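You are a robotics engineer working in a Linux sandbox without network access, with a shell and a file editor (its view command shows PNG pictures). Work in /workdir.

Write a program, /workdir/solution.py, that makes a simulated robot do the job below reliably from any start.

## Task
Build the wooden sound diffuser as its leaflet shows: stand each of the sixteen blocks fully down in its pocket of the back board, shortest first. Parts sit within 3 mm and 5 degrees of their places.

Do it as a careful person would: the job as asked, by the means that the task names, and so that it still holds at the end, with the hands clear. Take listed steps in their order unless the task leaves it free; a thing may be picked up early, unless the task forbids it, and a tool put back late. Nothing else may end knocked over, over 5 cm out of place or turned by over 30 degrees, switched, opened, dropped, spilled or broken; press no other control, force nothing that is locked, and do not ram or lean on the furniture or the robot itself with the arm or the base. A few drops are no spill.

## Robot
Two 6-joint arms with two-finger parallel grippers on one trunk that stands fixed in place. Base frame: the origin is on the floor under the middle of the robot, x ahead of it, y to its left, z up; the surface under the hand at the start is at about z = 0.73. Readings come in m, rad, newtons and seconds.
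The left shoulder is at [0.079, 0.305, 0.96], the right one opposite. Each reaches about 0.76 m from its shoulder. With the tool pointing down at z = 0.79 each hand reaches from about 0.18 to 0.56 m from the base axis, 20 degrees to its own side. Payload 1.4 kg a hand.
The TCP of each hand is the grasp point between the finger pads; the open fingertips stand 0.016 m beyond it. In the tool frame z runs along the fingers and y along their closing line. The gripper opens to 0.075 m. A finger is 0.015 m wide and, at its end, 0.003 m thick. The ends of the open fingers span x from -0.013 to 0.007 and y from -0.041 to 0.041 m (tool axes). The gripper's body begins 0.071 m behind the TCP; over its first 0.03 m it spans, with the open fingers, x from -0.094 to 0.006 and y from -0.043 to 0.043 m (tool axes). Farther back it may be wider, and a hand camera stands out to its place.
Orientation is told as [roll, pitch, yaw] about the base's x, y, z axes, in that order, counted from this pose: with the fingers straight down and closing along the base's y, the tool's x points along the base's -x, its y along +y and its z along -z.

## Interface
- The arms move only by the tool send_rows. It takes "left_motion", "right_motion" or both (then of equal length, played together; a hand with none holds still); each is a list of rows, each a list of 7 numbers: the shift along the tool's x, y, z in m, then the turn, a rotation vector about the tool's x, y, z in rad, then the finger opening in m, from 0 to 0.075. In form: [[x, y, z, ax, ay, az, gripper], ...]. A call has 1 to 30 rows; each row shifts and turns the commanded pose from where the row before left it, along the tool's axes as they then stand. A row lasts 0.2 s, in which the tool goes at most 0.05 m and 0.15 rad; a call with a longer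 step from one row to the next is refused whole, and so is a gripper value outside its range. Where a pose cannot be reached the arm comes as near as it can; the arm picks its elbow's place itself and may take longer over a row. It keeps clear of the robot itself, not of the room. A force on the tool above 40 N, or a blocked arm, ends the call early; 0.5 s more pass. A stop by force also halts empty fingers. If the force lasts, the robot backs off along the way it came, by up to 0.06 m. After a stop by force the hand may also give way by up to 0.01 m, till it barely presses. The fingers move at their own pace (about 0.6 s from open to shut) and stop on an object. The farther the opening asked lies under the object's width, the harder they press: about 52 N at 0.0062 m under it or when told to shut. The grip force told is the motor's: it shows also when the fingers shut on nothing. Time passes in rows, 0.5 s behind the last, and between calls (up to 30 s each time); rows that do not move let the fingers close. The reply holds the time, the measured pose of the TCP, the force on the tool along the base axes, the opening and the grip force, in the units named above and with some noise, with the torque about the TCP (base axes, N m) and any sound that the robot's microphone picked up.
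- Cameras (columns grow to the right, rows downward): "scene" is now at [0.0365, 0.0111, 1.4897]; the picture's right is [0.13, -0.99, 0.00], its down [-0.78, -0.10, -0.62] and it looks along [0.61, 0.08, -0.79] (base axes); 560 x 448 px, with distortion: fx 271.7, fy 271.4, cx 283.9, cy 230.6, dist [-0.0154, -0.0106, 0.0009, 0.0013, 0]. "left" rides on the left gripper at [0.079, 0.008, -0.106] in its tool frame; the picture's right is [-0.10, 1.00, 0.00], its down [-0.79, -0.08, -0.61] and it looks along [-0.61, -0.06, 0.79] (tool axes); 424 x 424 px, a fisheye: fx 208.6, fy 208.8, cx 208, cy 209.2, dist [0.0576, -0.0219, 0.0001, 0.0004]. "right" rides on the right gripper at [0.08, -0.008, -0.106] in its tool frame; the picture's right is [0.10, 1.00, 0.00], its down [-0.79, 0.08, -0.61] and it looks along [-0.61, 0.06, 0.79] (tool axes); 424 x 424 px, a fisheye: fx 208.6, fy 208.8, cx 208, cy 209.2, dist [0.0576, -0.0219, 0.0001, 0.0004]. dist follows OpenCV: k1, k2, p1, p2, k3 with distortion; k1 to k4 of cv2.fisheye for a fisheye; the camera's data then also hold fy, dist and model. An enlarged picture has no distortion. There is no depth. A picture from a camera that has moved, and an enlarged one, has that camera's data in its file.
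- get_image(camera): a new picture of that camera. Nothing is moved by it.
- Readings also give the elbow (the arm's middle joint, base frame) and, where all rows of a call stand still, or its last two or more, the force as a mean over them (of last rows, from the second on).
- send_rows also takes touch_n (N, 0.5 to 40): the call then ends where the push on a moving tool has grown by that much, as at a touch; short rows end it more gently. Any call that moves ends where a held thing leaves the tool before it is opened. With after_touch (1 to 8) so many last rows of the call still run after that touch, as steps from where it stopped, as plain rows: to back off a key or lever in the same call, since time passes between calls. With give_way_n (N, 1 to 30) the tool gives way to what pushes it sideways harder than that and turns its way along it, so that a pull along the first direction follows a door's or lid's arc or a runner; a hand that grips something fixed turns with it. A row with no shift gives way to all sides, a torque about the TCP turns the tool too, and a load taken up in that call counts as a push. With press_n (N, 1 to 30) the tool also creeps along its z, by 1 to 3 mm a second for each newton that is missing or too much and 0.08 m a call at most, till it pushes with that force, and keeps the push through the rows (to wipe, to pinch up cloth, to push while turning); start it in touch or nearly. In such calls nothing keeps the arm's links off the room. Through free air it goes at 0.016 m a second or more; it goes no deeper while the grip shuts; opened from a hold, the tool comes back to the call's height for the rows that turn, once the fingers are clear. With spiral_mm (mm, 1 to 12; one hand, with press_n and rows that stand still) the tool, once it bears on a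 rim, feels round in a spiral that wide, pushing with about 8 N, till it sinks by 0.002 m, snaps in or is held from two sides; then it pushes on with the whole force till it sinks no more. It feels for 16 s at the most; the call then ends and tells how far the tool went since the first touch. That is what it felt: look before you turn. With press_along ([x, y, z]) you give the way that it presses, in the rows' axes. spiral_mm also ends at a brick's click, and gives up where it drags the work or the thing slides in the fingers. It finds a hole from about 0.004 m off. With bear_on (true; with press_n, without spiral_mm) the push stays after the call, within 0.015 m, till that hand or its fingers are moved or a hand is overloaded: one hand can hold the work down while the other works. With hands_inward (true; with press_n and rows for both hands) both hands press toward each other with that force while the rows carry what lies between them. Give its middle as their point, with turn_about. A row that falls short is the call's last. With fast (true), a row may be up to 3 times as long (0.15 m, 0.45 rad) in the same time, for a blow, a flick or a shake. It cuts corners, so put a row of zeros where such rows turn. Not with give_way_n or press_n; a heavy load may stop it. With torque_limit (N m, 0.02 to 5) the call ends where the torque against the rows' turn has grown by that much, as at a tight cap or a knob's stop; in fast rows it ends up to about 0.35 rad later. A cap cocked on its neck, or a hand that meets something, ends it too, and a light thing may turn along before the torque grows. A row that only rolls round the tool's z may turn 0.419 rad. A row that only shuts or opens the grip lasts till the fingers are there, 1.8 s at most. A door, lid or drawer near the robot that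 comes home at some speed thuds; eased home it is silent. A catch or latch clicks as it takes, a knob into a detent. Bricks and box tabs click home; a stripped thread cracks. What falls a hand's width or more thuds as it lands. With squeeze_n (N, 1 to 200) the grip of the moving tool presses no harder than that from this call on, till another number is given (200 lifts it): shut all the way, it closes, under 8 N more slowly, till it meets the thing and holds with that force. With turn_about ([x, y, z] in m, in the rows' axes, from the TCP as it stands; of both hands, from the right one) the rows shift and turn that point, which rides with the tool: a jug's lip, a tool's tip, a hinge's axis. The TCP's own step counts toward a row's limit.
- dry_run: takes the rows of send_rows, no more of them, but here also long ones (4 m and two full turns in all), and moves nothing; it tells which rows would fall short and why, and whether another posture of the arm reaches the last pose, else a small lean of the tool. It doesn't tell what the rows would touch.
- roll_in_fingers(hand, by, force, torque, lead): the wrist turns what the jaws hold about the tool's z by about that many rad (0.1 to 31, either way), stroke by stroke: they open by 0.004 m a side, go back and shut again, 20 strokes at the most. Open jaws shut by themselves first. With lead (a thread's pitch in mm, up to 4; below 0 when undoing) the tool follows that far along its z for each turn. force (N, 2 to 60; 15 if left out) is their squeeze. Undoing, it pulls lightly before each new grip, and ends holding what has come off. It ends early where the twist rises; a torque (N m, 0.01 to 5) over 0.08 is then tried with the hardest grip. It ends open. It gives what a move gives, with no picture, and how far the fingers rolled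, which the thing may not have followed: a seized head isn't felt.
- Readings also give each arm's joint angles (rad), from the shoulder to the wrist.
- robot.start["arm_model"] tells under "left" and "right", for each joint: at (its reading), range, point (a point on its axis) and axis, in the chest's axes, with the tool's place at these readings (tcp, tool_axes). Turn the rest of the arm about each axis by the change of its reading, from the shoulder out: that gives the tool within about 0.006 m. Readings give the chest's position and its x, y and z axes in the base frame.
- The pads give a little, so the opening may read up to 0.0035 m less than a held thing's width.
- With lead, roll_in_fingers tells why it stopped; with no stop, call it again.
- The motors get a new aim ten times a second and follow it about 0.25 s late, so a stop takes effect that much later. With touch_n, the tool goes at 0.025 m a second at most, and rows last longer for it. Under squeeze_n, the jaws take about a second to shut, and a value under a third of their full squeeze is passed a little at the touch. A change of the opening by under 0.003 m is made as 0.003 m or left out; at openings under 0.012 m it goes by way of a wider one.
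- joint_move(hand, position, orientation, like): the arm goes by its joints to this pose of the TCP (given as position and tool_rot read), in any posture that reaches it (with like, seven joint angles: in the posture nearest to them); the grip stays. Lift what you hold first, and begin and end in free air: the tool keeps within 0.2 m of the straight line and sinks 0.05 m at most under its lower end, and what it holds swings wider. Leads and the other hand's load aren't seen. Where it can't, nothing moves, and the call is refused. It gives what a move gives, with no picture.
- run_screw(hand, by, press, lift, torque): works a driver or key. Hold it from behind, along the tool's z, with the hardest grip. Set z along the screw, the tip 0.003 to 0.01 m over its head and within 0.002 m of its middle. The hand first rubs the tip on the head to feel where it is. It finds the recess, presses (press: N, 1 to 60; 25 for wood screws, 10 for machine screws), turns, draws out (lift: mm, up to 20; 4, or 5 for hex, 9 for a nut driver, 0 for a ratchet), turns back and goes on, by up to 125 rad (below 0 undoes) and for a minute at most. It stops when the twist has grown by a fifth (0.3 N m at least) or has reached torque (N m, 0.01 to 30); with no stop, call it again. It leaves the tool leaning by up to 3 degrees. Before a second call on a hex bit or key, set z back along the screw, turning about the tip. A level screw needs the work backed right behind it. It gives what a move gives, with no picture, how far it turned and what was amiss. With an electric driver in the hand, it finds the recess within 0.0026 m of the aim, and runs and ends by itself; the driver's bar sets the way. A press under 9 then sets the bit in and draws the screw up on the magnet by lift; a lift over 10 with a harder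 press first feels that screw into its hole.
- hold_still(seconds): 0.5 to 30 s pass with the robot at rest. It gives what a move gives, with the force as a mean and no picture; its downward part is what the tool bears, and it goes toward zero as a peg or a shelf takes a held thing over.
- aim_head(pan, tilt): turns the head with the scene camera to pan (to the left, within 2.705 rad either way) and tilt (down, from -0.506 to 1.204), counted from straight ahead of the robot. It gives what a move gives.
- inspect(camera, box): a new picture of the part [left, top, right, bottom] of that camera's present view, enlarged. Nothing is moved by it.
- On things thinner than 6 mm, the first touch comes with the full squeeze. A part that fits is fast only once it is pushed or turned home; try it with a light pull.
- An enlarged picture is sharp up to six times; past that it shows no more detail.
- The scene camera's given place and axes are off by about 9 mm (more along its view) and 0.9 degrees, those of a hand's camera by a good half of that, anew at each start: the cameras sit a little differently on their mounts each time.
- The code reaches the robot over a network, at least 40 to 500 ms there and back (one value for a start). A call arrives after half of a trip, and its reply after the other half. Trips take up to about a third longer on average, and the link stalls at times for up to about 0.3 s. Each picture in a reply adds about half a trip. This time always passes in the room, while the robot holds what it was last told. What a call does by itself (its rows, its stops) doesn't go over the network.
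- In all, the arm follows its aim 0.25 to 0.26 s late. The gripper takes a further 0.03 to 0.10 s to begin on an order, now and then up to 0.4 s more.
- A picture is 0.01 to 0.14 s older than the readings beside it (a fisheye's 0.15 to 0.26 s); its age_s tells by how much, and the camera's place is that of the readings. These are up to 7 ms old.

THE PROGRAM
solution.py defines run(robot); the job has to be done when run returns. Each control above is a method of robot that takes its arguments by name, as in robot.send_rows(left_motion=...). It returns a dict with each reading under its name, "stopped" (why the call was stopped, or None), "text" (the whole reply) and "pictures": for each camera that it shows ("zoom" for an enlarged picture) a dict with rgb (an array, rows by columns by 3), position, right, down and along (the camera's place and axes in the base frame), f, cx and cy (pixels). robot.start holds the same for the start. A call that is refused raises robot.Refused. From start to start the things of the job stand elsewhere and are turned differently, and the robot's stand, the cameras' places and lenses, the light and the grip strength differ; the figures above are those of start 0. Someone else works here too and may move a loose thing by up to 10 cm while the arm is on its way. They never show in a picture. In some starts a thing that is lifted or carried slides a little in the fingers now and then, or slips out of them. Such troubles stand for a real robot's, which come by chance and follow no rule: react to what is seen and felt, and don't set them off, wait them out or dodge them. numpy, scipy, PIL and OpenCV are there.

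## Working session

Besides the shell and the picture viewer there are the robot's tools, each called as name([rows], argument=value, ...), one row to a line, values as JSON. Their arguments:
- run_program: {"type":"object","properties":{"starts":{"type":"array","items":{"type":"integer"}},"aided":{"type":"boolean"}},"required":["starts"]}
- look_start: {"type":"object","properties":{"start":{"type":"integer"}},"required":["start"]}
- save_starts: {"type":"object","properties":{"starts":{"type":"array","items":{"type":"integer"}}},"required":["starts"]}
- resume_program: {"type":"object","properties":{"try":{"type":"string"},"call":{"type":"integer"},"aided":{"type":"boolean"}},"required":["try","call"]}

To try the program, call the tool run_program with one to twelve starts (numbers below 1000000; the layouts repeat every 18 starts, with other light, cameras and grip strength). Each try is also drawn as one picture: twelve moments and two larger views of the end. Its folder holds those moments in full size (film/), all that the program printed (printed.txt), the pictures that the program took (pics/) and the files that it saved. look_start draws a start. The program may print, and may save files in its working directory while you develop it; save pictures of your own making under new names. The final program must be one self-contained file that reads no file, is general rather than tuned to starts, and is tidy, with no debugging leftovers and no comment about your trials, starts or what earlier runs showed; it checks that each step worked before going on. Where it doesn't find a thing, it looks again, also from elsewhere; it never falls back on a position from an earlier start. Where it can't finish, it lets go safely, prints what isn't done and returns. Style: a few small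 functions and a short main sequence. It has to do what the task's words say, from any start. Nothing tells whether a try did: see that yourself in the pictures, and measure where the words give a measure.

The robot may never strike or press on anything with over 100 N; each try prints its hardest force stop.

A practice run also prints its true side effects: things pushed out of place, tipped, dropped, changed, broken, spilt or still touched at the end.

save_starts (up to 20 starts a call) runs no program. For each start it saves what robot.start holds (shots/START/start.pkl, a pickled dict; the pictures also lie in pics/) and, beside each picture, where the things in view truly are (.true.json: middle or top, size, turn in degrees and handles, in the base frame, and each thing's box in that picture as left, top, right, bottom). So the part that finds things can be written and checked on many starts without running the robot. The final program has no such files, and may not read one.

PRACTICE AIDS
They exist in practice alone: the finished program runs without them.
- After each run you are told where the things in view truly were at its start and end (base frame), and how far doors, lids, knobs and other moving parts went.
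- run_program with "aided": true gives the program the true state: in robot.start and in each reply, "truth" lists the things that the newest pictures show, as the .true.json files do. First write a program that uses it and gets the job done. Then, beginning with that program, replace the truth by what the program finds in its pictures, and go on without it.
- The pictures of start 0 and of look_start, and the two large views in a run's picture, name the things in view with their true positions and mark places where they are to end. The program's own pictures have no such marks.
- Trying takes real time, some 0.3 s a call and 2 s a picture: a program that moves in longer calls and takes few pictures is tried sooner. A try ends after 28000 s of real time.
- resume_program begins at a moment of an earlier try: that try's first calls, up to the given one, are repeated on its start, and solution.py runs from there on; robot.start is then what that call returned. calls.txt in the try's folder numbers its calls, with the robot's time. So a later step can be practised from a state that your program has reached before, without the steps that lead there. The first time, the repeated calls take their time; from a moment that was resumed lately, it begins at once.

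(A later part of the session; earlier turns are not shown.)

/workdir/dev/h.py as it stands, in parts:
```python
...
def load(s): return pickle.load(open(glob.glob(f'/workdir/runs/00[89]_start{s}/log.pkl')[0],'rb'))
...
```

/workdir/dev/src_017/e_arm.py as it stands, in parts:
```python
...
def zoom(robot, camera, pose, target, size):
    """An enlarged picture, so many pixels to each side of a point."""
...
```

View /workdir/runs/041_start575/film.png

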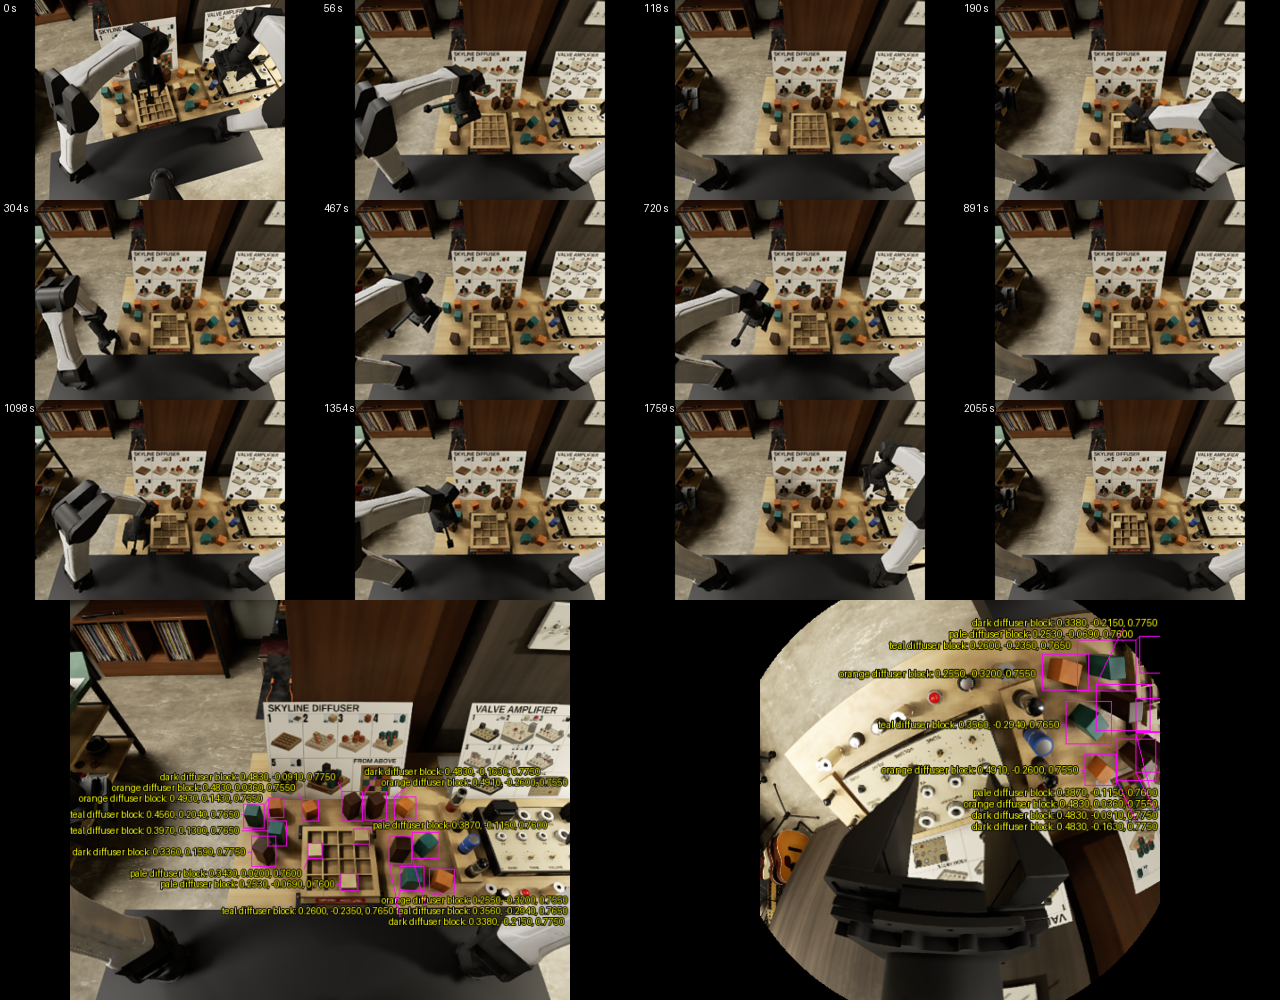

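View /workdir/runs/041_start590/film.png

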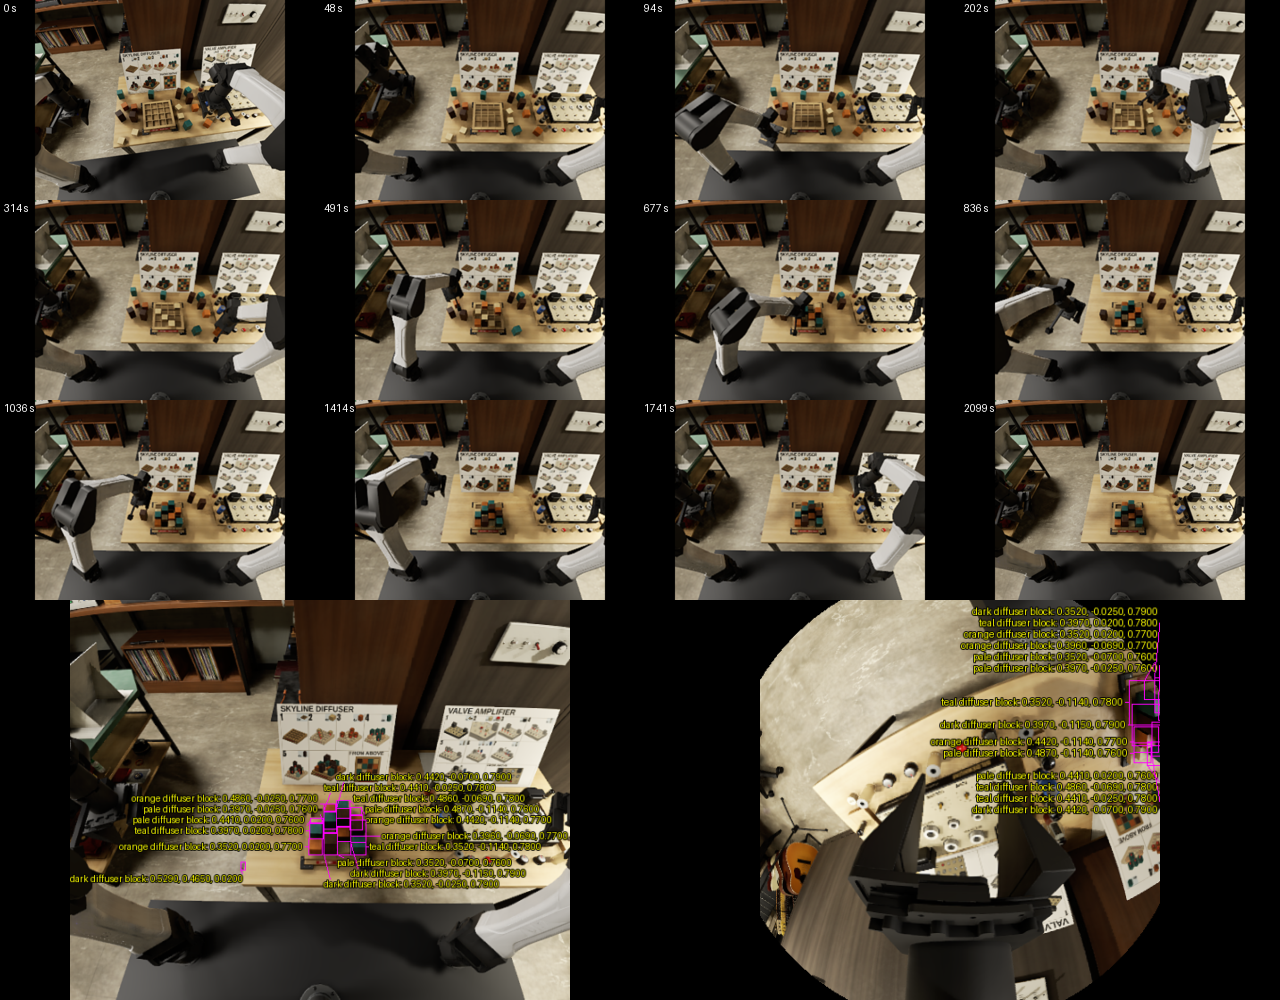

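```bash
cd /workdir; cat src/f_plan.py
```

```text
# ---------------------------------------------------------------- planning

Move = namedtuple("Move", "cost arm block grasp width goal pocket")
TURNS = frame(turn=Rotation.create_group("O").as_rotvec())
SAME_STANCE = TURNS[abs(TURNS[:, 2, 2]) > 0.9]
LEANS = np.radians([-50, -45, -40, -35, -25, -15, -8, -2, 4, 10, 15, 20, 25, 30, 35, 40, 45, 50, 55])
FINGERS = hand_points(WIDTH)[:, 2] > -0.059
DIAGONAL, COMFORT = 0.055, 4.2


def grasps(block, width):
    """Tool poses at which the fingers hold a block from above, by two faces or two edges, and a cost for each."""
    poses, costs = [], []
    turns = TURNS if width == WIDTH else yawed(np.pi / 4) @ SAME_STANCE
    for turn in turns[(block.pose @ turns)[:, 2, 2] > 0.55]:
        half = abs(turn[:3, :3].T) @ block.half
        play = (width == WIDTH) * max(half[0] - 0.02, 0.009 * (block.pose[0, 3] < 0.21))
        depths = (0.014, 0.024) if abs(2 * half[1] - width) < 0.002 else ()
        for lean, depth, shift in grid(LEANS, depths, (-play, 0, play) if play > 0.001 else [0]):
            pad = half[2] - depth + 0.008 * (np.cos(lean) + abs(np.sin(lean)))
            poses.append(turn @ frame((shift, 0, pad), (0, -lean, 0)) @ DOWN @ frame((0, 0, -0.008)))
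            costs.append(3 * (lean - 0.2) ** 2 + 0.004 / depth + 0.5 * (shift != 0) + 2 * (width != WIDTH))
    poses = np.reshape(poses, (-1, 4, 4))
    clear = ~inside(apply(poses, hand_points(width)[~FINGERS]), Box(np.eye(4), block.half + 0.008)).any(1)
    return poses[clear], np.array(costs)[clear]


def spare(angles):
    """How far the joints are from their limits."""
    return np.minimum(angles - LIMITS[0], LIMITS[1] - angles).min(-1)


def body_shortfall(arm, angles):
    """How far the hand would have to move out to clear the robot's shoulder, and up to clear its plate."""
    as_read_and_true = np.array([arm.forward(angles), arm.pose_at(angles)])
    x, y, z = np.moveaxis(apply(as_read_and_true, hand_points(DIAGONAL)), -1, 0)
    out = np.interp(z, (0.92, 0.95), (0.035, 0.055)) - np.hypot(x - arm.root[0], y - arm.root[1])
    up = (PLATE_TOP + 0.012) * (x < PLATE_EDGE + np.where(z > PLATE_UNDERSIDE, 0.004, -0.02)) - z
    return out[0].max(-1), up.max((0, -1))


def backed(poses, rise):
    """Where the hand comes down from: higher up in the plane of its fingers, and clear of the robot's plate."""
    way = np.multiply.outer(np.clip(18 * (0.22 - poses[..., 0, 3]), 0, 0.7), (1, 0, 0)) + (0, 0, 1)
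    way -= (way * poses[..., :3, 1]).sum(-1, keepdims=True) * poses[..., :3, 1]
    return frame(rise * way / way[..., 2:]) @ poses


def room(poses, terrain, width, part=slice(None)):
    """The widest margin that the hand, or a part of it, keeps from everything with its fingers opened by as much."""
    margins, free = np.zeros(len(poses)), np.arange(len(poses))
    for margin, heights in zip(MARGINS, terrain):
        hand = hand_points(min(width + 2 * margin, 0.075))[part]
        free = free[shortfall(apply(poses[free], hand), heights) < -0.002 - margin / 8]
        margins[free] = margin
    return margins


def blind(arm, poses):
    """Whether the robot's plate hides each pose's place from the hand's camera on the way down."""
    eyes, spots = (backed(poses, 0.035) @ arm.mount)[:, :3, 3], poses[:, :3, 3]
    share = np.clip((eyes[:, 2] - PLATE_TOP) / (eyes[:, 2] - spots[:, 2]), 0, 1)
    return eyes[:, 0] + share * (spots[:, 0] - eyes[:, 0]) < PLATE_EDGE + 0.005


def effort(arm, poses, terrain, width, rise=0.07):
    """A cost for coming down to each pose from so high; endless where the arm can't."""
    costs = np.full(len(poses), np.inf)
    able = np.nonzero(poses[:, 2, 2] < -0.5)[0]
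    if len(able):
        angles = arm.angles_for(np.array([backed(poses[able], share * rise) for share in (0, 0.4, 1)]))
        slack = spare(angles).min(0)
        near = (slack > 0.04) & (poses[able, 0, 3] < 0.34)
        if near.any():
            slack[near] *= np.max(body_shortfall(arm, angles[:, near]), (0, 1)) < 0
        able, slack = able[slack > 0.04], slack[slack > 0.04]
    if len(able):
        with np.errstate(divide="ignore"):
            costs[able] = (0.008 / room(poses[able], terrain, width)) ** 2 + 0.03 / slack + 6 * blind(arm, poses[able])
    for failure in arm.failures:
        costs += np.maximum(2.5 - 6 * norm((poses - failure)[:, :3] * (1, 1, 1, 15), axis=(1, 2)), 0)
    return costs


def easiest(arm, block, holds, width, taking, goal, terrain):
    """The best of these holds for bringing a block to a goal, any way round."""
    ends = goal @ SAME_STANCE
    poses = (ends[:, None] @ holds).reshape(-1, 4, 4)
    costs = effort(arm, poses, terrain, width, max(0.07, 0.02 + HEIGHTS[block.kind])).reshape(len(ends), -1) + taking
    end, hold = np.unravel_index(costs.argmin(), costs.shape)
    return Move(costs.min(), arm, block, holds[hold], width, ends[end], None)


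def moves(arms, world, block, goals, width=WIDTH):
    """For each goal the easiest way to bring the block there with one grip."""
    best = [Move(np.inf, None, block, None, width, goal, None) for goal in goals]
    terrain, (holds, base) = world.terrain(block), grasps(block, width)
    for arm in arms:
        taking = base + effort(arm, block.pose @ holds, terrain, width)
        able = np.isfinite(taking)
        for i, goal in enumerate(goals if able.any() else ()):
            if taking.min() < best[i].cost:
                move = easiest(arm, block, holds[able], width, taking[able], goal, terrain)
                best[i] = move if move.cost < best[i].cost else best[i]
    return best


def placements(arms, world, blocks):
    """A move into a pocket for each of these blocks of one kind, with the pockets shared out for the best."""
    others = stamp(world.ground.copy(), [b for b in world.loose if all(b is not block for block in blocks)])
    pockets = [pocket for pocket in world.vacant(blocks[0].kind)
               if shortfall(apply(world.board, POCKETS[pocket] + BLOCK_SHELL * (0.021, 0.021, 0)), others) < 0.002]
    table = [moves(arms, world, block, [world.seat(pocket).pose for pocket in pockets]) for block in blocks]
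    costs = np.array([[min(move.cost, 99) for move in row] for row in table])
    return [table[i][j]._replace(pocket=pockets[j]) for i, j in zip(*linear_sum_assignment(costs))]


def free_places(world, block, stances):
    """Poses in which a block could be set down on the table, at the most open spots."""
    empty = np.uint8(world.relief(block) < TABLE + 0.003)
    clearance = CELL * cv2.distanceTransform(empty, cv2.DIST_L2, 5) * world.field
    rule_out(clearance, block.pose, 0.025)
    places = []
    while len(places) < 10 and clearance.max() > norm((stances[0, :2, :3] * block.half).sum(1)) + 0.006:
        spot = frame((*MAP_CORNER + CELL * np.array(np.unravel_index(clearance.argmax(), MAP_SHAPE)), 0))
        rule_out(clearance, spot, 0.05)
        places.append([on_table(block._replace(pose=spot @ stance)).pose for stance in stances])
    return places


def relays(arms, world, block, stances, width=WIDTH):
    """For each free spot the easiest way to set the block down there, the best first."""
    goals = [pose for place in free_places(world, block, stances) for pose in place]
    options = moves(arms, world, block, goals, width)
    spots = [options[first:first + len(stances)] for first in range(0, len(options), len(stances))]
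    return sorted((move for move in (min(spot, key=cost_of) for spot in spots) if move.arm), key=cost_of)


def cost_of(move):
    return move.cost


def imagined(world, move):
    """The world as it would be after a block was set down."""
    after = copy.copy(world)
    after.forget(move.block)
    after.loose.append(move.block._replace(pose=move.goal))
    return after


def set_aside(arms, world, block):
    """Ways to stand a block on a free spot, or else to lay it down where it can be stood up afterward."""
    options = relays(arms, world, block, UPRIGHT[::3])
    if not options or options[0].cost > COMFORT:
        options = sorted(options + relays(arms, world, block, UPRIGHT[::3], DIAGONAL), key=cost_of)
    if options:
        return options
    for move in relays(arms, world, block, LYING[::3]):
        after = imagined(world, move)
        upright = [on_table(block._replace(pose=frame(move.goal[:3, 3]) @ stance)).pose for stance in UPRIGHT[::3]]
        standing = min(map(cost_of, moves(arms, after, after.loose[-1], upright)))
        options.append(move._replace(cost=move.cost + min(standing, 20)))
    return sorted(options, key=cost_of)


def nearest_rest(arm, world):
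    """The handiest pose in which to set down the block that a hand holds: upright if possible, else where it was."""
    block, terrain = arm.held._replace(pose=arm.pose @ arm.held.pose), world.terrain()
    places = free_places(world, block, UPRIGHT[::3]) + free_places(world, block, LYING[::3])
    options = [easiest(arm, block, inv(arm.held.pose)[None], round(arm.gap, 3),
                       5 * norm((goal - block.pose)[:2, 3]) - 4 * abs(goal[2, 2]), goal, terrain)
               for place in places for goal in place]
    move = min(options, key=cost_of, default=None)
    return move.goal if move and move.cost < np.inf else arm.source


def in_the_way(arms, world, block):
    """What the best grip on a block costs, with the clearing of its way, and the loose blocks to be cleared."""
    bare, others = copy.copy(world), [other for other in world.loose if other is not block]
    bare.loose, best = [], (np.inf, [])
    maps = [stamp(np.zeros(MAP_SHAPE), grown([other], MARGINS[3])) for other in others]
    for width in (WIDTH, DIAGONAL):
        holds, costs = grasps(block, width)
        costs += np.min([effort(arm, block.pose @ holds, bare.terrain(), width) for arm in arms], axis=0)
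        points = apply(block.pose @ holds, hand_points(width + 2 * MARGINS[3]))
        met = np.reshape([shortfall(points, heights) > 0 for heights in maps], (len(maps), len(holds)))
        costs += 2.5 * met.sum(0)
        if costs.min(initial=np.inf) < best[0]:
            best = costs.min(), list(itertools.compress(others, met[:, costs.argmin()]))
    return best


def detours(arms, world, due):
    """Ways to set a due block or one that is in the way down elsewhere, costed with what is left to do then."""
    queue = list(due)
    for rank, block in enumerate(queue):
        options, is_due = set_aside(arms, world, block), rank < len(due)
        if is_due or not options or options[0].cost > COMFORT:
            queue += [other for other in in_the_way(arms, world, block)[1] if all(other is not b for b in queue)]
        for move in options if is_due else options[:4]:
            after = imagined(world, move)
            left = [other for other in after.loose if other.kind == due[0].kind]
            later = min(map(cost_of, placements(arms, after, left)), default=np.inf)
            if later > COMFORT:
                later = min(later, (12 if is_due else 3) + min(in_the_way(arms, after, other)[0] for other in left))
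            yield move._replace(cost=move.cost + later)


def next_move(arms, world, patience):
    """Fallen blocks go back to the table, then the shortest go in, by a detour if need be. None if nothing can go."""
    for block in sorted((block for block in world.loose if not is_flat(block)), key=lambda block: -block.pose[2, 3]):
        for move in set_aside(arms, world, block):
            return move
    due = [block for block in world.loose if block.kind == world.due()]
    options = [move for move in placements(arms, world, due) if move.arm] if due else []
    if not options or patience and min(map(cost_of, options)) > COMFORT:
        options += detours(arms, world, due)
    return min(options, key=cost_of, default=None)
```

```bash
cd /workdir; cat src/g_look.py; sed -n 1,40p runs/041_start575/calls.txt | cut -c1-200
```

```text
# ---------------------------------------------------------------- getting about

CLEARANCE, CRUISE = 0.015, 0.85


def travel(arm, world, goal):
    """Crosses to a pose or above it. A held block stays low, so that it can't fall far, and climbs where it must."""
    if arm.adrift:
        arm.reset()
    heights, points = world.terrain()[-1], hand_points(max(arm.gap, arm.opening))
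    if arm.held:
        points = np.r_[points, apply(arm.held.pose, BLOCK_SHELL * arm.held.half)]
    line = np.linspace(arm.angles, arm.reach(goal), 41)
    poses, floor = arm.pose_at(line), heights if arm.held else np.maximum(heights, CRUISE - CLEARANCE)
    way = np.r_[0, np.cumsum(norm(np.diff(apply(poses, points), axis=0), axis=2).max(1))]

    def lack(angles, heights):
        out, up = body_shortfall(arm, angles)
        up = np.maximum(shortfall(apply(arm.pose_at(angles), points), heights), up - 0.008) + CLEARANCE
        return np.c_[out + np.minimum(way, way[-1] - way).clip(0, CLEARANCE), 0 * out, up]

    bulge, path = np.zeros((len(line), 3)), line
    for _ in range(8):
        needed = lack(path, floor)
        if needed.max() < 0.002:
            break
        bulge = (bulge + np.maximum(needed, 0) - abs(way - way[:, None])[..., None]).max(1)
        path = arm.reach(frame(bulge) @ poses)
    if lack(path, heights).max() > CLEARANCE / 2:
        raise Mishap("there is no free way for the hand")
    dbg("travel", arm.name, "lifts", bulge[::10, 2] * 1e3, "OUT %.0f" % (1e3 * bulge[:, 0].max()) * bool(bulge[:, 0].any()), "tries", _, "lack %.1f" % (1e3 * lack(path, heights)[:, 2].max()))  #DBG
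    if bulge[0].max() > 0.002:
        arm.slide(arm.pose_at(path[0]), 0.06, 0)
    arm.follow(path[1:], 0.1 if arm.held else 0.2)


def park(arms, world):
    for arm in arms:
        if norm((arm.pose - arm.home)[:3, 3]) > 0.08:
            travel(arm, world, arm.home)
            arm.reset()


# ---------------------------------------------------------------- looking

WIDE_LOOK, BOARD_LOOK = ((0.03, -0.04, 0.02), 150), ((0, 0, 0.03), 55)
CLOSE_LOOKS = (((0.03, 0.12, 0.015), 105), ((0.03, -0.17, 0.015), 105))
BOARD_VIEWS = (((-0.08, 0.06, 0.14), -40, 8), ((0.02, 0, 0.17), -40, 15), ((0.02, 0, 0.19), -25, 20),
               ((-0.05, 0.03, 0.16), -15, 10), ((0.02, 0, 0.18), -55, 10))
SWEEPS = (((0.3, 0.16, 0.94), -70, 0), ((0.26, 0.3, 0.94), -30, 0), ((0.45, 0.14, 0.94), -20, 15),
          ((0.45, 0.3, 0.94), 0, 15), ((0.36, 0.32, 0.96), 50, 5))


def look(arm, world, target, size, spread=0.015, needed=True):
    """A picture from the hand, set right by what is known to be in it. The arm learns from it where it is."""
    view = arm.picture(target, size)
    before, view.score = arm.pose, 0  #DBG
    known = view.register(*world.landmarks(view, arm.boxes()), target, spread)
    dbg("look", arm.name, "score %.2f" % view.score, "fix", deg(twist(inv(before) @ view.pose @ inv(arm.mount))).round(1))  #DBG
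    show(view, world, arm)  #DBG
    if known:
        arm.learn(view.pose @ inv(arm.mount))
    elif needed:
        raise Mishap("the hand's camera does not show what was expected")
    return view


def locate_board(head):
    """Finds the board, whose front edge faces the robot, and sets the head's pose and colours right by it."""
    head.gains = 1
    board = find_board(head.picture((0.43, -0.03, RIM), 130), (0.42, -0.02), 0.2, np.radians(np.arange(-44, 45, 4)))
    if board is not None:
        view = head.picture(board[:3, 3], 55)
        board = find_board(view, board[:2, 3], 0.01, [twist(board)[5]])
    if board is None:
        raise Mishap("the board is not to be seen")
    head.gains, eye = balance(view, board), head.eye[:3, 3]
    level = frame(eye + (board[:3, 3] - eye) * (RIM - eye[2]) / (board[2, 3] - eye[2])) @ yawed(twist(board)[5])
    dbg("board", deg(twist(board)), deg(twist(level)), head.gains)  #DBG
    head.eye = level @ inv(board) @ head.eye
    back = inv(find_plate(head.picture((PLATE_EDGE, 0, PLATE_TOP), 130)))
    dbg("plate", deg(twist(back)), deg(twist(back @ level)))  #DBG
    head.eye = back @ head.eye
    return back @ level


def discover(head):
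    """Finds the board, the leaflet and its pattern, and the blocks that the head can see."""
    board = locate_board(head)
    view = head.picture(board[:3, 3] + (0.3, 0, 0.1), 90)
    leaflet = find_leaflet(view, board)
    if leaflet is None:
        raise Mishap("the leaflet is not to be seen")
    world = World(board, leaflet)
    for offset, size in (*CLOSE_LOOKS, WIDE_LOOK):
        wide = head.picture(world.point(offset), size)
        for kind, count in world.lacking().items():
            world.loose += [fit.block for fit in search_flat(wide, kind, UPRIGHT, world.area, world.boxes())[:count]]
    world.pattern = read_map(view, leaflet, world.blocks())
    spots = np.array([board[:2, 3]] + [block.pose[:2, 3] for block in world.loose])
    world.field, world.area = hull(spots), np.c_[spots.min(0) - 0.12, spots.max(0) + 0.12]
    dbg("discovered", len(world.loose), world.pattern)  #DBG
    show(wide, world)  #DBG
    return world


def sight_fingers(arm):
    """A picture of the open fingers, where it puts the camera on the hand, and how well the fingers fit it."""
    view = arm.picture(apply(arm.pose, np.array((0, 0, 0.06))), 125)
    lines, shifts = pieces(FINGER_LINES + (0, arm.gap / 2, 0), 4), np.arange(-0.02, 0.021, 0.002)
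    fingers, score = view.locate(np.r_[lines, lines * (1, -1, 1)], arm.pose @ frame(grid(shifts, shifts, shifts)),
                                 np.repeat((0.006, 0.001), 3), 0.003)
    dbg("fingers", arm.name, score, deg(twist(inv(arm.pose) @ fingers))[:3])  #DBG
    return view, inv(fingers) @ view.pose, score


def calibrate(arm, world):
    """Finds where the fingers are in the hand's camera, as two backgrounds agree on it, and where the hand truly is."""
    mounts = []
    for spot, yaw, lean in BOARD_VIEWS:
        travel(arm, world, pointing(world.point(np.multiply(spot, (1, arm.side, 1))), yaw * arm.side, lean))
        view, mount, score = sight_fingers(arm)
        mounts += [(score, mount)] * bool(score > 0.7)
        agreeing = [other for other in mounts if norm((other[1] - mount)[:3, 3]) < 0.003]
        if len(agreeing) < 2:
            continue
        board = find_board(view, world.board[:2, 3], 0.06, np.linspace(-0.1, 0.1, 5) + twist(world.board)[5])
        dbg("calibrate", arm.name, len(mounts), board is not None and deg(twist(inv(world.board) @ board)))  #DBG
        if board is not None:
            arm.mount, arm.gains = max(agreeing, key=lambda other: other[0])[1], arm.gains * balance(view, board)
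            arm.learn(world.board @ inv(board) @ view.pose @ inv(arm.mount))
            look(arm, world, world.point(0), 125)
            if not world.pattern:
                view = look(arm, world, world.point((0.2, -0.1, 0.02)), 120, needed=False)
                world.pattern = read_map(view, world.leaflet, world.blocks() + arm.boxes())
            return park([arm], world)
    raise Mishap(f"the {arm.name} hand's camera does not make out its fingers and the board")


def look_down(arms, world, spot, yaw=-20):
    """Brings the nearer hand above a spot. Gives that arm and its picture."""
    arm = arms[int(spot[1] < world.board[1, 3])]
    park([other for other in arms if other is not arm], world)
    lean = np.interp(spot[0], (0.45, 0.62), (10, 45))
    aim = pointing((max(spot[0], 0.25) + 0.045, spot[1], RIM), yaw * arm.side, lean)
    travel(arm, world, aim @ frame((0, 0, -0.14)))
    return arm, look(arm, world, spot, 110, needed=False)


def vantages(head, arms, world, kind):
    """Ever more pictures in which a missing block might show, each with its camera and the area to be searched."""
    yield head, world.wide, world.area
    for spot in world.suspects(world.wide, kind, world.area, []):
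        yield *look_down(arms, world, spot), spot[:2, None] + (-0.04, 0.04)
    for ((x, y, z), yaw, lean), arm in itertools.product(SWEEPS, arms):
        park([other for other in arms if other is not arm], world)
        travel(arm, world, pointing((x, y * arm.side + world.board[1, 3], z), yaw * arm.side, lean))
        yield arm, look(arm, world, apply(arm.pose, np.array((-0.05, 0, 0.17))), 165, needed=False), world.area


def sightings(world, kind, camera, view, area):
    """What a picture shows of a missing block, flat on the table or in any pose, the best fit first."""
    boxes = world.boxes() + camera.boxes()
    fits = [fit for stances in (UPRIGHT, LYING) for fit in search_flat(view, kind, stances, area, boxes)]
    for spot in world.suspects(view, kind, area, camera.boxes()):
        if not any(world.believes(fit) and fit.score > SURE for fit in fits):
            fits += sorted(search_tumbled(camera.close_up(spot), kind, spot, boxes, world.relief()), key=score_of)[-2:]
    dbg("  fits", camera.name, sorted([(round(float(f.score), 2), bool(world.believes(f))) for f in fits])[-6:])  #DBG
    return sorted(filter(world.believes, fits), key=world.credit, reverse=True)


def second_look(arms, world, block):
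    """A find as a hand's camera shows it from another side, where a chance likeness falls apart."""
    arm, _ = look_down(arms, world, block.pose[:3, 3], 25)
    view = arm.close_up(block.pose[:3, 3])
    fits = [world.refind(view, block, arm.boxes())]
    if is_flat(fits[0].block, 0.008):
        fits += [refit_widely(view, block, world.boxes() + arm.boxes(), stances) for stances in (UPRIGHT, LYING)]
    dbg("  stances", [(round(float(f.score), 2), is_upright(f.block)) for f in fits])  #DBG
    return max(fits, key=world.credit)


def seek(head, arms, world, kind):
    """Looks for a missing block from one place after another. Tells if it has found it."""
    for camera, view, area in vantages(head, arms, world, kind):
        for fit in sightings(world, kind, camera, view, area)[:2]:
            if camera is not head or fit.score < SURE or not is_upright(fit.block):
                first = fit  #DBG
                fit = second_look(arms, world, fit.block)
                dbg("SECOND", first.block.pose[:3, 3], first.block.pose[2, :3], "%.2f -> %.2f %.2f" % (first.score, *fit[1:3]), "moved %.0f" % (1e3 * apart(first.block, fit.block)), world.believes(fit))  #DBG
            if world.believes(fit):
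                world.admit(fit.block)
                return True
    return False


def review(head, arms, world):
    """Checks the seated blocks. A hand's camera decides on those that are unconfirmed or that the head's doubts."""
    view = head.picture(world.point(BOARD_LOOK[0]), BOARD_LOOK[1])
    for pocket, block in list(world.seated.items()):
        if pocket not in world.trusted or world.verdict(view, pocket, []) < 0 and world.changed(block):
            arm, close = look_down(arms, world, block.pose[:3, 3])
            if world.verdict(close, pocket, arm.boxes()) < 0:
                del world.seated[pocket]
            dbg("DOUBTED", pocket, pocket in world.seated, _LAST["review"][-2:])  #DBG
    world.trusted = set(world.seated)
    park(arms, world)


def map_clutter(arms, world):
    """Maps the things that stand beside the kit, from rows of three pictures that each hand takes on its side."""
    kit = hull([block.pose[:2, 3] for block in world.loose] + [world.board[:2, 3], (0.1, -0.3), (0.1, 0.3)])
    beside, heights = cv2.dilate(kit, disc(0.035 / CELL)) == 0, world.bare
    for arm in arms:
        for x, z, lean in ((0.33, 1.06, 15), (0.46, 1.02, 20)):
            views = []
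            for y in (0.47, 0.35, 0.41):
                travel(arm, world, pointing((x, y * arm.side, z), 0, lean))
                views.append(look(arm, world, np.array((x + 0.03, (y - 0.04) * arm.side, TABLE)), 150, needed=False))
            heights = np.maximum(heights, stereo_heights(*views, world.boxes() + arm.boxes()) * beside)
        park(arms, world)
    world.ground, world.mapped = heights, True
    cv2.imwrite("map%03d.png" % _N[0], np.uint8(np.clip((world.relief() - TABLE) * 1000, 0, 255)))  #DBG


def survey(head, arms, world):
    """Brings what is known up to date, and seeks the blocks that are not where they were."""
    world.compare(head.picture(world.point(WIDE_LOOK[0]), WIDE_LOOK[1]))
    for block in world.follow(world.wide, world.loose, [], 0.004):
        if world.changed(block) and world.follow(head.close_up(block.pose[:3, 3]), [block], []):
            world.lose(block)
    review(head, arms, world)
    dbg("review", [item for item in _LAST.pop("review", []) if int(item.split(":")[0]) in world.seated])  #DBG
    if world.lacking() != world.sought:
        for kind in world.lacking():
            while kind in world.lacking() and seek(head, arms, world, kind):
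                park(arms, world)
        park(arms, world)
        world.sought = world.lacking()
    if not world.lacking():
        world.before, world.earlier, world.counted = world.wide, world.blocks(), True
    if not world.mapped:
        map_clutter(arms, world)
    dbg("survey", len(world.seated), len(world.loose), world.lacking(), audit(world))  #DBG
    n = _N[0]; _N[0] = world.wide.n; show(world.wide, world); _N[0] = n  #DBG
1 4.7 s send_rows
2 7.3 s send_rows
3 8.7 s aim_head
4 9.0 s get_image
5 9.4 s inspect
6 12.5 s inspect
7 13.0 s inspect
8 13.5 s inspect
9 14.6 s inspect
10 16.9 s inspect
11 19.1 s inspect
12 25.0 s send_rows
13 25.3 s inspect
14 27.8 s send_rows
15 28.0 s inspect
16 28.7 s inspect
17 33.3 s send_rows
18 34.4 s joint_move
19 38.3 s send_rows
20 38.6 s inspect
21 41.0 s send_rows
22 41.3 s inspect
23 42.0 s inspect
24 46.4 s send_rows
25 47.4 s joint_move
26 47.6 s inspect
27 48.2 s inspect
28 55.8 s send_rows
29 56.1 s inspect
30 60.1 s inspect
31 61.3 s inspect
32 62.6 s inspect
33 63.9 s inspect
34 65.1 s inspect
35 66.3 s inspect
36 67.6 s inspect
37 68.9 s inspect
38 73.0 s send_rows
39 73.3 s inspect
40 73.8 s inspect
```

```bash
cd /workdir; cat src/d_world.py; cat dev/pm.py; sed -n 1,200p dev/h.py | head -70
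```

```text
# ---------------------------------------------------------------- what is known of the table

MARGINS = np.array((0.002, 0.004, 0.006, 0.008, 0.012, 0.016))
FITTINGS = [Box(frame((x, y, TABLE - RIM)), np.array((0.022, 0.022, 0.01)))
            for x, y in grid((-0.113, 0.095), (-0.095, 0.095))]
FITTINGS.append(Box(frame((-0.112, 0, TABLE - RIM)), np.array((0.01, BOARD_HALF, 0.016))))
SEATED_SLACK = (0.001, 0.001, 0.002, 0.01, 0.01, 0.02)


def hull(spots):
    """A map of the cells that lie between these spots."""
    return cv2.fillConvexPoly(np.zeros(MAP_SHAPE, np.uint8), cv2.convexHull(np.c_[cell_of(np.array(spots))[::-1]]), 1)


def stereo_heights(left, right, middle, boxes):
    """A height map of all but these boxes, from the depths at which three pictures taken side by side agree."""
    eye, steps = middle.pose[:3, 3], np.arange(200) * CELL
    spots = (grid(steps - 0.03, steps - 0.2, [TABLE]) + eye * (1, 1, 0)).reshape(200, 200, 3)
    tone, shares, costs = middle.sample(middle.tone, middle.pixels(spots)), 1 / np.linspace(0.3, 1.7, 81), []
    for share in shares:
        misses = (view.sample(view.tone, view.pixels(eye + share * (spots - eye))) - tone for view in (left, right))
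        cost = sum(np.minimum(norm(miss - 0.7 * cv2.blur(miss, (25, 25)), axis=2), 2.5) for miss in misses)
        costs.append(cv2.GaussianBlur(cost, (0, 0), 1.5))
    costs = np.array(costs)
    points = eye + shares[costs.argmin(0), None] * (spots - eye)
    standing = costs[shares > 0.97].min(0) - costs.min(0) > 0.5
    points = points[standing & middle.shows(spots, grown(boxes, 0.008)) & left.shows(points) & right.shows(points)]
    heights = np.full(MAP_SHAPE, TABLE, np.float32)
    np.maximum.at(heights, cell_of(points), points[:, 2] + 0.005)  # glass reaches higher than it shows
    return cv2.medianBlur(heights, 5)


class World:
    """The board, the leaflet and the blocks, in a frame in which the board lies level."""

    def __init__(self, board, leaflet):
        self.board, self.leaflet = board, leaflet
        self.slab = Box(board @ frame((0, 0, -0.0145)), np.array((BOARD_HALF, BOARD_HALF, 0.014)))
        self.loose, self.lost, self.seated, self.trusted, self.pattern = [], [], {}, set(), None
        self.area = board[:2, 3, None] + (-0.4, 0.4)  # where blocks are sought
        self.field, self.sought = None, None  # where blocks may be set down; what was last sought in vain
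        self.before, self.earlier = None, []  # the head's last picture with all blocks accounted for, and these
        self.wide, self.change = None, None  # the head's newest picture, and where it differs from that one
        self.counted, self.upset = False, False  # whether all blocks were accounted for once; whether a move failed
        self.bare = stamp(np.full(MAP_SHAPE, TABLE, np.float32),
                          [self.slab, leaflet] + [Box(board @ box.pose, box.half) for box in FITTINGS])
        floors = apply(board, POCKETS[:, None] + grid(*[np.linspace(-0.02, 0.02, 31)] * 2, [0]))
        self.bare[cell_of(floors)] = RIM - POCKET_DEPTH
        self.ground, self.mapped = self.bare, False  # the same with other people's things; whether that is up to date

    def blocks(self, but=None):
        return [block for block in [*self.seated.values(), *self.loose] if block is not but]

    def boxes(self, but=None):
        return [self.slab, self.leaflet, ROBOT_PLATE] + self.blocks(but)

    def point(self, offset):
        return self.board[:3, 3] + offset

    def forget(self, block):
        self.loose = [other for other in self.loose if other is not block]

    def lose(self, block):
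        dbg("LOST", NAMES[block.kind], block.pose[:3, 3])  #DBG
        self.forget(block)
        self.lost.append(block)

    def mistrust(self):
        """Has the blocks that are due sought anew, whether the picture has changed or not."""
        for block in [block for block in self.loose if block.kind == self.due()]:
            self.lose(block)
        self.counted, self.sought = False, None

    def compare(self, wide):
        self.before = self.before or wide
        self.wide, self.change = wide, wide.change(self.before)

    def changed(self, block):
        """Whether the head's picture has changed at a block's place, or can't tell."""
        skin = apply(block.pose, BLOCK_SKIN * block.half)
        skin = skin[self.wide.shows(skin, self.boxes(block)[1:])]
        return len(skin) < 20 or self.wide.sample(self.change, self.wide.pixels(skin)).mean() > 0.2

    def believes(self, sighting):
        """A find counts where such a block stood or the picture has changed, unless three there have proved false."""
        def count_near(blocks):
            return sum(b.kind == block.kind and norm((b.pose - block.pose)[:3, 3]) < 0.02 for b in blocks)

        block = sighting.block
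        return (convincing(sighting, self.blocks(), 0.004) and count_near(self.lost) < 3
                and (count_near(self.earlier) or self.changed(block) or is_flat(block) and not self.counted))

    def credit(self, sighting):
        """Ranks rival fits. A stubby block looks much the same lying, but is unlikely to have fallen over by itself."""
        return sighting.score + is_upright(sighting.block) * (0.02 if self.upset else 0.15)

    def lacking(self):
        """How many blocks of each kind are not accounted for."""
        return {kind: count for kind in (3, 2, 1, 0) if (count := 4 - sum(b.kind == kind for b in self.blocks())) > 0}

    def vacant(self, kind):
        return [pocket for pocket in range(16) if self.pattern[pocket] == kind and pocket not in self.seated]

    def due(self):
        return min(kind for kind in range(4) if self.vacant(kind))

    def seat(self, pocket):
        """The block that belongs in a pocket, as it stands there."""
        kind = self.pattern[pocket]
        return make_block(kind, self.board @ frame(POCKETS[pocket] + (0, 0, HEIGHTS[kind] / 2 - POCKET_DEPTH)))

    def relief(self, but=None):
        return stamp(self.ground.copy(), self.blocks(but))

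    def terrain(self, but=None):
        """Height maps of all that stands on the table, widened by each of the margins."""
        relief = self.relief(but)
        return np.array([cv2.dilate(relief, disc(margin / CELL + 0.5)) for margin in MARGINS])

    def landmarks(self, view, hiding):
        """The known edges that should be in view, and their signs."""
        rims = apply(self.board, RIM_EDGES)
        shown = view.shows(rims, self.boxes()[1:] + hiding).all(1)
        edges = np.concatenate([rims[shown]] + [apply(block.pose, outline(view, block, self.boxes(block) + hiding))
                                                for block in self.blocks()])
        return edges, np.r_[RIM_SIGNS[shown], np.zeros(len(edges) - shown.sum())]

    def refind(self, view, block, hiding):
        """A loose block as a picture shows it."""
        boxes = self.boxes(block) + hiding
        again = refit(view, block, boxes)
        if again.score < LIKELY and (wider := refit_widely(view, block, boxes)).score > LIKELY:
            again = wider
        return again if is_flat(block) else settle(view, again.block, boxes, self.relief(block))

    def follow(self, view, blocks, hiding, within=0):
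        """Fits those of these blocks anew that are in view and off by so much. Gives the ones that seem to be gone."""
        gone = []
        for block in [block for block in blocks if len(outline(view, block, self.boxes(block) + hiding)) >= 18]:
            again = self.refind(view, block, hiding)
            if again.shown > 0.55 and again.score < DOUBTFUL:
                dbg("doubt", NAMES[block.kind], block.pose[:3, 3], "%.2f %.2f" % again[1:3])  #DBG
                gone.append(block)
            elif again.shown > 0.55 and apart(again.block, block) > within:
                self.forget(block)
                self.loose.append(again.block)
        return gone

    def verdict(self, view, pocket, hiding):
        """1 if the picture shows the right block fully down in a pocket, -1 if it shows that it isn't, else 0."""
        seat = self.seated[pocket]
        seen = refit(view, seat, self.boxes(seat) + hiding, SEATED_SLACK)
        tops = [apply(block.pose, block.half * (0, 0, 1)) for block in (seat, seen.block)]
        shift = norm(view.pixels(tops[0]) - view.pixels(tops[1])) / view.scale(tops[0])
        _LAST.setdefault("review", []).append("%d:%.2f/%.2f/%.1f" % (pocket, seen.edges, seen.shown, shift * 1e3))  #DBG
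        least, most = (0.4, 0.0045) if pocket in self.trusted else (0.55, 0.003)
        if seen.shown < 0.4:
            return 0
        return 1 if seen.edges > 0.65 and shift < 0.0025 else -1 if seen.edges < least or shift > most else 0

    def suspects(self, view, kind, area, hiding):
        weight = self.change if view is self.wide else 1
        return suspects(view, kind, area, self.boxes()[1:] + hiding, self.relief(), weight)

    def admit(self, block):
        """Takes in a block that was found, as loose unless it stands in a pocket of its kind."""
        dbg("FOUND", NAMES[block.kind], block.pose[:3, 3], block.pose[2, :3])  #DBG
        for pocket in self.vacant(block.kind):
            if norm((block.pose - self.seat(pocket).pose)[:3, 3]) < 0.004 and is_upright(block):
                self.seated[pocket] = self.seat(pocket)
                return
        self.loose.append(block)
        self.mapped = False
import sys,cv2,glob,numpy as np
cols,size=int(sys.argv[1]),int(sys.argv[2]); ims=[]
for a in sys.argv[3:]:
    run,n=a.split(':'); fs=sorted(glob.glob(f'/workdir/runs/{run}/pics/*zoom.png'),key=lambda f:int(f.split('/')[-1].split('_')[0])); im=cv2.imread(fs[int(n)-1]); im=(255*(im/255.)**.7).astype(np.uint8)
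    f=size/max(im.shape[:2]); im=cv2.resize(im,None,fx=f,fy=f,interpolation=cv2.INTER_AREA); o=np.zeros((size,size,3),np.uint8); o[:im.shape[0],:im.shape[1]]=im[:size,:size]
    cv2.putText(o,a[9:],(5,16),0,.55,(0,255,255),1); ims.append(o)
ims+=[ims[0]*0]*(-len(ims)%cols)
cv2.imwrite('/workdir/dev/z.png',np.vstack([np.hstack(ims[i:i+cols]) for i in range(0,len(ims),cols)]))
import sys,glob,pickle,time,numpy as np,cv2
np.set_printoptions(precision=3,suppress=True,linewidth=200)
exec(''.join(open(f).read() for f in sorted(glob.glob('/workdir/src/[a-y]_*.py'))))
def load(s): return pickle.load(open(glob.glob(f'/workdir/runs/00[89]_start{s}/log.pkl')[0],'rb'))
def truth(s):
    import json
    T=json.load(open(f'/workdir/shots/{s}/pics/000_scene.true.json'))['things']+[t for l in load(s) for t in (l[3] or [])]
    out={}
    for t in T: out[tuple(t['centre'])]=(NAMES.index(t['name'].split()[0]),frame(t['centre'],(0,0,np.radians(t['yaw']))))
    return list(out.values())
def draw(v,items,sc=2):
    im=np.ascontiguousarray(cv2.resize((255*(v.rgb/255.)**0.7).astype(np.uint8),None,fx=sc,fy=sc,interpolation=cv2.INTER_CUBIC))
    for P,col in items:
        for a,b in (v.pixels(P)+0.5)*sc-0.5: cv2.line(im,tuple(int(x) for x in a*16),tuple(int(x) for x in b*16),col,1,cv2.LINE_AA,4)
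    return im[...,::-1]
def sheet(name,ims,cols):
    ims=list(ims); ims+=[ims[0]*0]*(-len(ims)%cols)
    cv2.imwrite(f'/workdir/dev/{name}.png',np.vstack([np.hstack(ims[i:i+cols]) for i in range(0,len(ims),cols)]))
def deg(t): return np.r_[t[:3]*1e3,np.degrees(t[3:])]
def dbg(*a): pass
_T=[0]; _N=[0]; _LAST={}
def show(*a): pass
class Fake:
    def __init__(s,n): s.start=pickle.load(open(f'/workdir/shots/{n}/start.pkl','rb'))
def true_world(s):
    TC=pickle.load(open('/workdir/dev/truecam.pkl','rb')); g,leaf=pickle.load(open('/workdir/dev/grounds.pkl','rb'))[s]
    B=TC[s][1].copy(); B[2,3]=RIM; W=World(B,Box(*leaf)); W.ground=np.maximum(W.ground,g).astype(np.float32); W.loose=[make_block(k,M) for k,M in truth(s)]; W.pattern=['POTD'.index(c) for c in 'DOTPPTDOTPODODPT']
    W.field=hull([b.pose[:2,3] for b in W.loose])
    return W,[Arm(Fake(s),n) for n in ('left','right')]
def lean_of(P): return np.degrees(np.arcsin(np.clip(-P[2,0],-1,1)))
def pics(run):
    import json
    out=[None]
    for f in sorted(glob.glob(f'/workdir/runs/{run}/pics/*zoom.json'),key=lambda f:int(f.split('/')[-1].split('_')[0])):
        d=json.load(open(f)); d['rgb']=cv2.imread(f[:-4]+'png')[...,::-1]; out.append(d)
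    return out
def mount_of(p,name,s=0):
    A=Arm(Fake(s),name); v=View(p); v.pose=A.mount.copy(); sp=np.arange(-.02,.021,.002); L=pieces(FINGER_LINES+(0,.0375,0),4)
    pose,score=v.locate(np.r_[L,L*(1,-1,1)],frame(grid(sp,sp,sp)),np.repeat((.006,.001),3),.003)
    return inv(pose)@A.mount
QUARTERS=yawed(np.arange(4)*np.pi/2)
```

```bash
cd /workdir/dev; python - <<'E'
import glob,json
for run in ('041_start575',):
    calls=[l.split() for l in open(f'/workdir/runs/{run}/calls.txt')]
    fs=sorted(glob.glob(f'/workdir/runs/{run}/pics/*zoom.json'),key=lambda f:int(f.split('/')[-1].split('_')[0]))
    ins=[c for c in calls if c[3]=='inspect']
    print(len(fs),len(ins))
    for i,(f,c) in enumerate(zip(fs,ins),1):
        d=json.load(open(f))
        if 35<i<135: print(i,c[0],c[1],[round(x,2) for x in d['position']],end=' | ')
E
```

```text
864 864
36 64 109.3 [0.35, -0.48, 1.09] | 37 66 111.8 [0.35, -0.36, 1.09] | 38 68 114.1 [0.35, -0.42, 1.09] | 39 72 122.4 [0.22, 0.15, 0.94] | 40 74 125.9 [0.22, 0.14, 0.88] | 41 79 135.1 [0.22, 0.14, 0.87] | 42 81 142.0 [0.35, 0.12, 0.89] | 43 82 142.5 [0.35, 0.12, 0.89] | 44 84 145.2 [0.34, 0.12, 0.88] | 45 88 152.2 [0.34, 0.12, 0.86] | 46 92 158.6 [0.34, 0.12, 0.9] | 47 96 166.4 [0.03, -0.0, 1.48] | 48 97 167.0 [0.03, -0.0, 1.48] | 49 99 171.2 [0.31, -0.23, 0.94] | 50 101 174.8 [0.3, -0.23, 0.87] | 51 105 181.9 [0.3, -0.23, 0.86] | 52 108 189.8 [0.27, -0.19, 0.88] | 53 109 190.3 [0.27, -0.19, 0.88] | 54 111 192.8 [0.27, -0.18, 0.86] | 55 115 199.8 [0.27, -0.18, 0.85] | 56 119 206.2 [0.27, -0.18, 0.89] | 57 123 214.1 [0.03, -0.0, 1.48] | 58 124 214.7 [0.03, -0.0, 1.48] | 59 126 219.4 [0.48, -0.42, 0.96] | 60 128 223.0 [0.48, -0.43, 0.89] | 61 134 234.5 [0.48, -0.43, 0.88] | 62 137 242.8 [0.29, -0.13, 0.91] | 63 138 243.3 [0.29, -0.13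, 0.91] | 64 140 245.8 [0.29, -0.13, 0.89] | 65 146 257.4 [0.29, -0.13, 0.91] | 66 147 257.9 [0.29, -0.13, 0.91] | 67 149 260.6 [0.3, -0.13, 0.89] | 68 154 269.7 [0.3, -0.13, 0.87] | 69 158 276.3 [0.3, -0.13, 0.91] | 70 162 283.8 [0.03, -0.0, 1.48] | 71 163 284.4 [0.03, -0.0, 1.48] | 72 165 288.3 [0.19, 0.23, 0.99] | 73 167 292.0 [0.19, 0.22, 0.91] | 74 178 313.8 [0.03, -0.0, 1.48] | 75 179 314.4 [0.03, -0.0, 1.48] | 76 180 319.1 [0.03, -0.0, 1.48] | 77 181 320.6 [0.03, -0.0, 1.48] | 78 182 321.9 [0.03, -0.0, 1.48] | 79 183 323.2 [0.03, -0.0, 1.48] | 80 184 324.5 [0.03, -0.0, 1.48] | 81 185 325.9 [0.03, -0.0, 1.48] | 82 187 330.2 [0.18, 0.25, 0.98] | 83 188 331.4 [0.18, 0.25, 0.98] | 84 189 332.7 [0.18, 0.25, 0.98] | 85 190 334.1 [0.18, 0.25, 0.98] | 86 191 335.5 [0.18, 0.25, 0.98] | 87 192 336.8 [0.18, 0.25, 0.98] | 88 193 338.3 [0.18, 0.25, 0.98] | 89 194 339.6 [0.18, 0.25, 0.98] | 90 195 340.8 [0.18, 0.25, 0.98] | 91 197 343.6 [0.18, 0.26, 0.98] | 92 198 344.8 [0.18, 0.26, 0.98] | 93 199 346.3 [0.18, 0.26, 0.98] | 94 200 347.8 [0.18, 0.26, 0.98] | 95 201 349.2 [0.18, 0.26, 0.98] | 96 202 350.7 [0.18, 0.26, 0.98] | 97 203 352.1 [0.18, 0.26, 0.98] | 98 204 353.4 [0.18, 0.26, 0.98] | 99 205 354.8 [0.18, 0.26, 0.98] | 100 207 358.0 [0.18, 0.21, 0.98] | 101 208 359.1 [0.18, 0.21, 0.98] | 102 209 360.4 [0.18, 0.21, 0.98] | 103 210 361.9 [0.18, 0.21, 0.98] | 104 211 363.2 [0.18, 0.21, 0.98] | 105 212 364.6 [0.18, 0.21, 0.98] | 106 213 365.9 [0.18, 0.21, 0.98] | 107 214 367.4 [0.18, 0.21, 0.98] | 108 215 368.8 [0.18, 0.21, 0.98] | 109 217 372.8 [0.38, 0.14, 0.97] | 110 218 373.8 [0.38, 0.14, 0.97] | 111 219 375.1 [0.38, 0.14, 0.97] | 112 220 376.5 [0.38, 0.14, 0.97] | 113 221 377.9 [0.38, 0.14, 0.97] | 114 222 379.2 [0.38, 0.14, 0.97] | 115 223 380.3 [0.38, 0.14, 0.97] | 116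 224 381.4 [0.38, 0.14, 0.97] | 117 225 382.6 [0.38, 0.14, 0.97] | 118 227 386.5 [0.18, 0.18, 0.98] | 119 228 387.6 [0.18, 0.18, 0.98] | 120 229 388.9 [0.18, 0.18, 0.98] | 121 230 390.3 [0.18, 0.18, 0.98] | 122 232 394.3 [0.18, 0.09, 0.98] | 123 233 394.7 [0.18, 0.09, 0.98] | 124 235 397.8 [0.18, 0.23, 0.98] | 125 236 398.9 [0.18, 0.23, 0.98] | 126 237 400.2 [0.18, 0.23, 0.98] | 127 238 401.6 [0.18, 0.23, 0.98] | 128 239 403.0 [0.18, 0.23, 0.98] | 129 240 404.3 [0.18, 0.23, 0.98] | 130 241 405.6 [0.18, 0.23, 0.98] | 131 242 407.1 [0.18, 0.23, 0.98] | 132 243 408.4 [0.18, 0.23, 0.98] | 133 245 412.6 [0.27, 0.18, 1.04] | 134 246 417.0 [0.27, 0.18, 1.04] | 
```

```bash
cd /workdir/dev; python pm.py 4 330 $(for n in 70 72 73 74 76 77 82 83 91 100 118 124; do echo 041_start575:$n; done); sed -n 163,180p ../runs/041_start575/calls.txt | tr '\n' ';'; grep -n "PLATE" ../src/[a-e]*.py | head -20
```

```text
163 284.4 s inspect;164 288.1 s send_rows;165 288.3 s inspect;166 291.8 s send_rows;167 292.0 s inspect;168 294.4 s send_rows;169 296.6 s send_rows;170 299.4 s send_rows;171 301.2 s send_rows;172 302.6 s send_rows;173 304.3 s send_rows;174 307.2 s send_rows;175 309.6 s send_rows;176 312.6 s send_rows;177 313.6 s joint_move;178 313.8 s inspect;179 314.4 s inspect;180 319.1 s inspect;../src/a_geom.py:76:PLATE_EDGE, PLATE_TOP, PLATE_UNDERSIDE = 0.162, 0.86, 0.79
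../src/a_geom.py:77:ROBOT_PLATE = Box(frame((PLATE_EDGE - 0.195, 0, PLATE_TOP - 0.035)), np.array((0.2, 0.4, 0.037)))
../src/c_things.py:34:    edge = pieces(np.array([[(PLATE_EDGE, side, PLATE_TOP) for side in (-0.22, 0.22)]]), 44)
../src/c_things.py:217:    strength *= view.shows(spots, [ROBOT_PLATE])
../src/d_world.py:57:        return [self.slab, self.leaflet, ROBOT_PLATE] + self.blocks(but)
```

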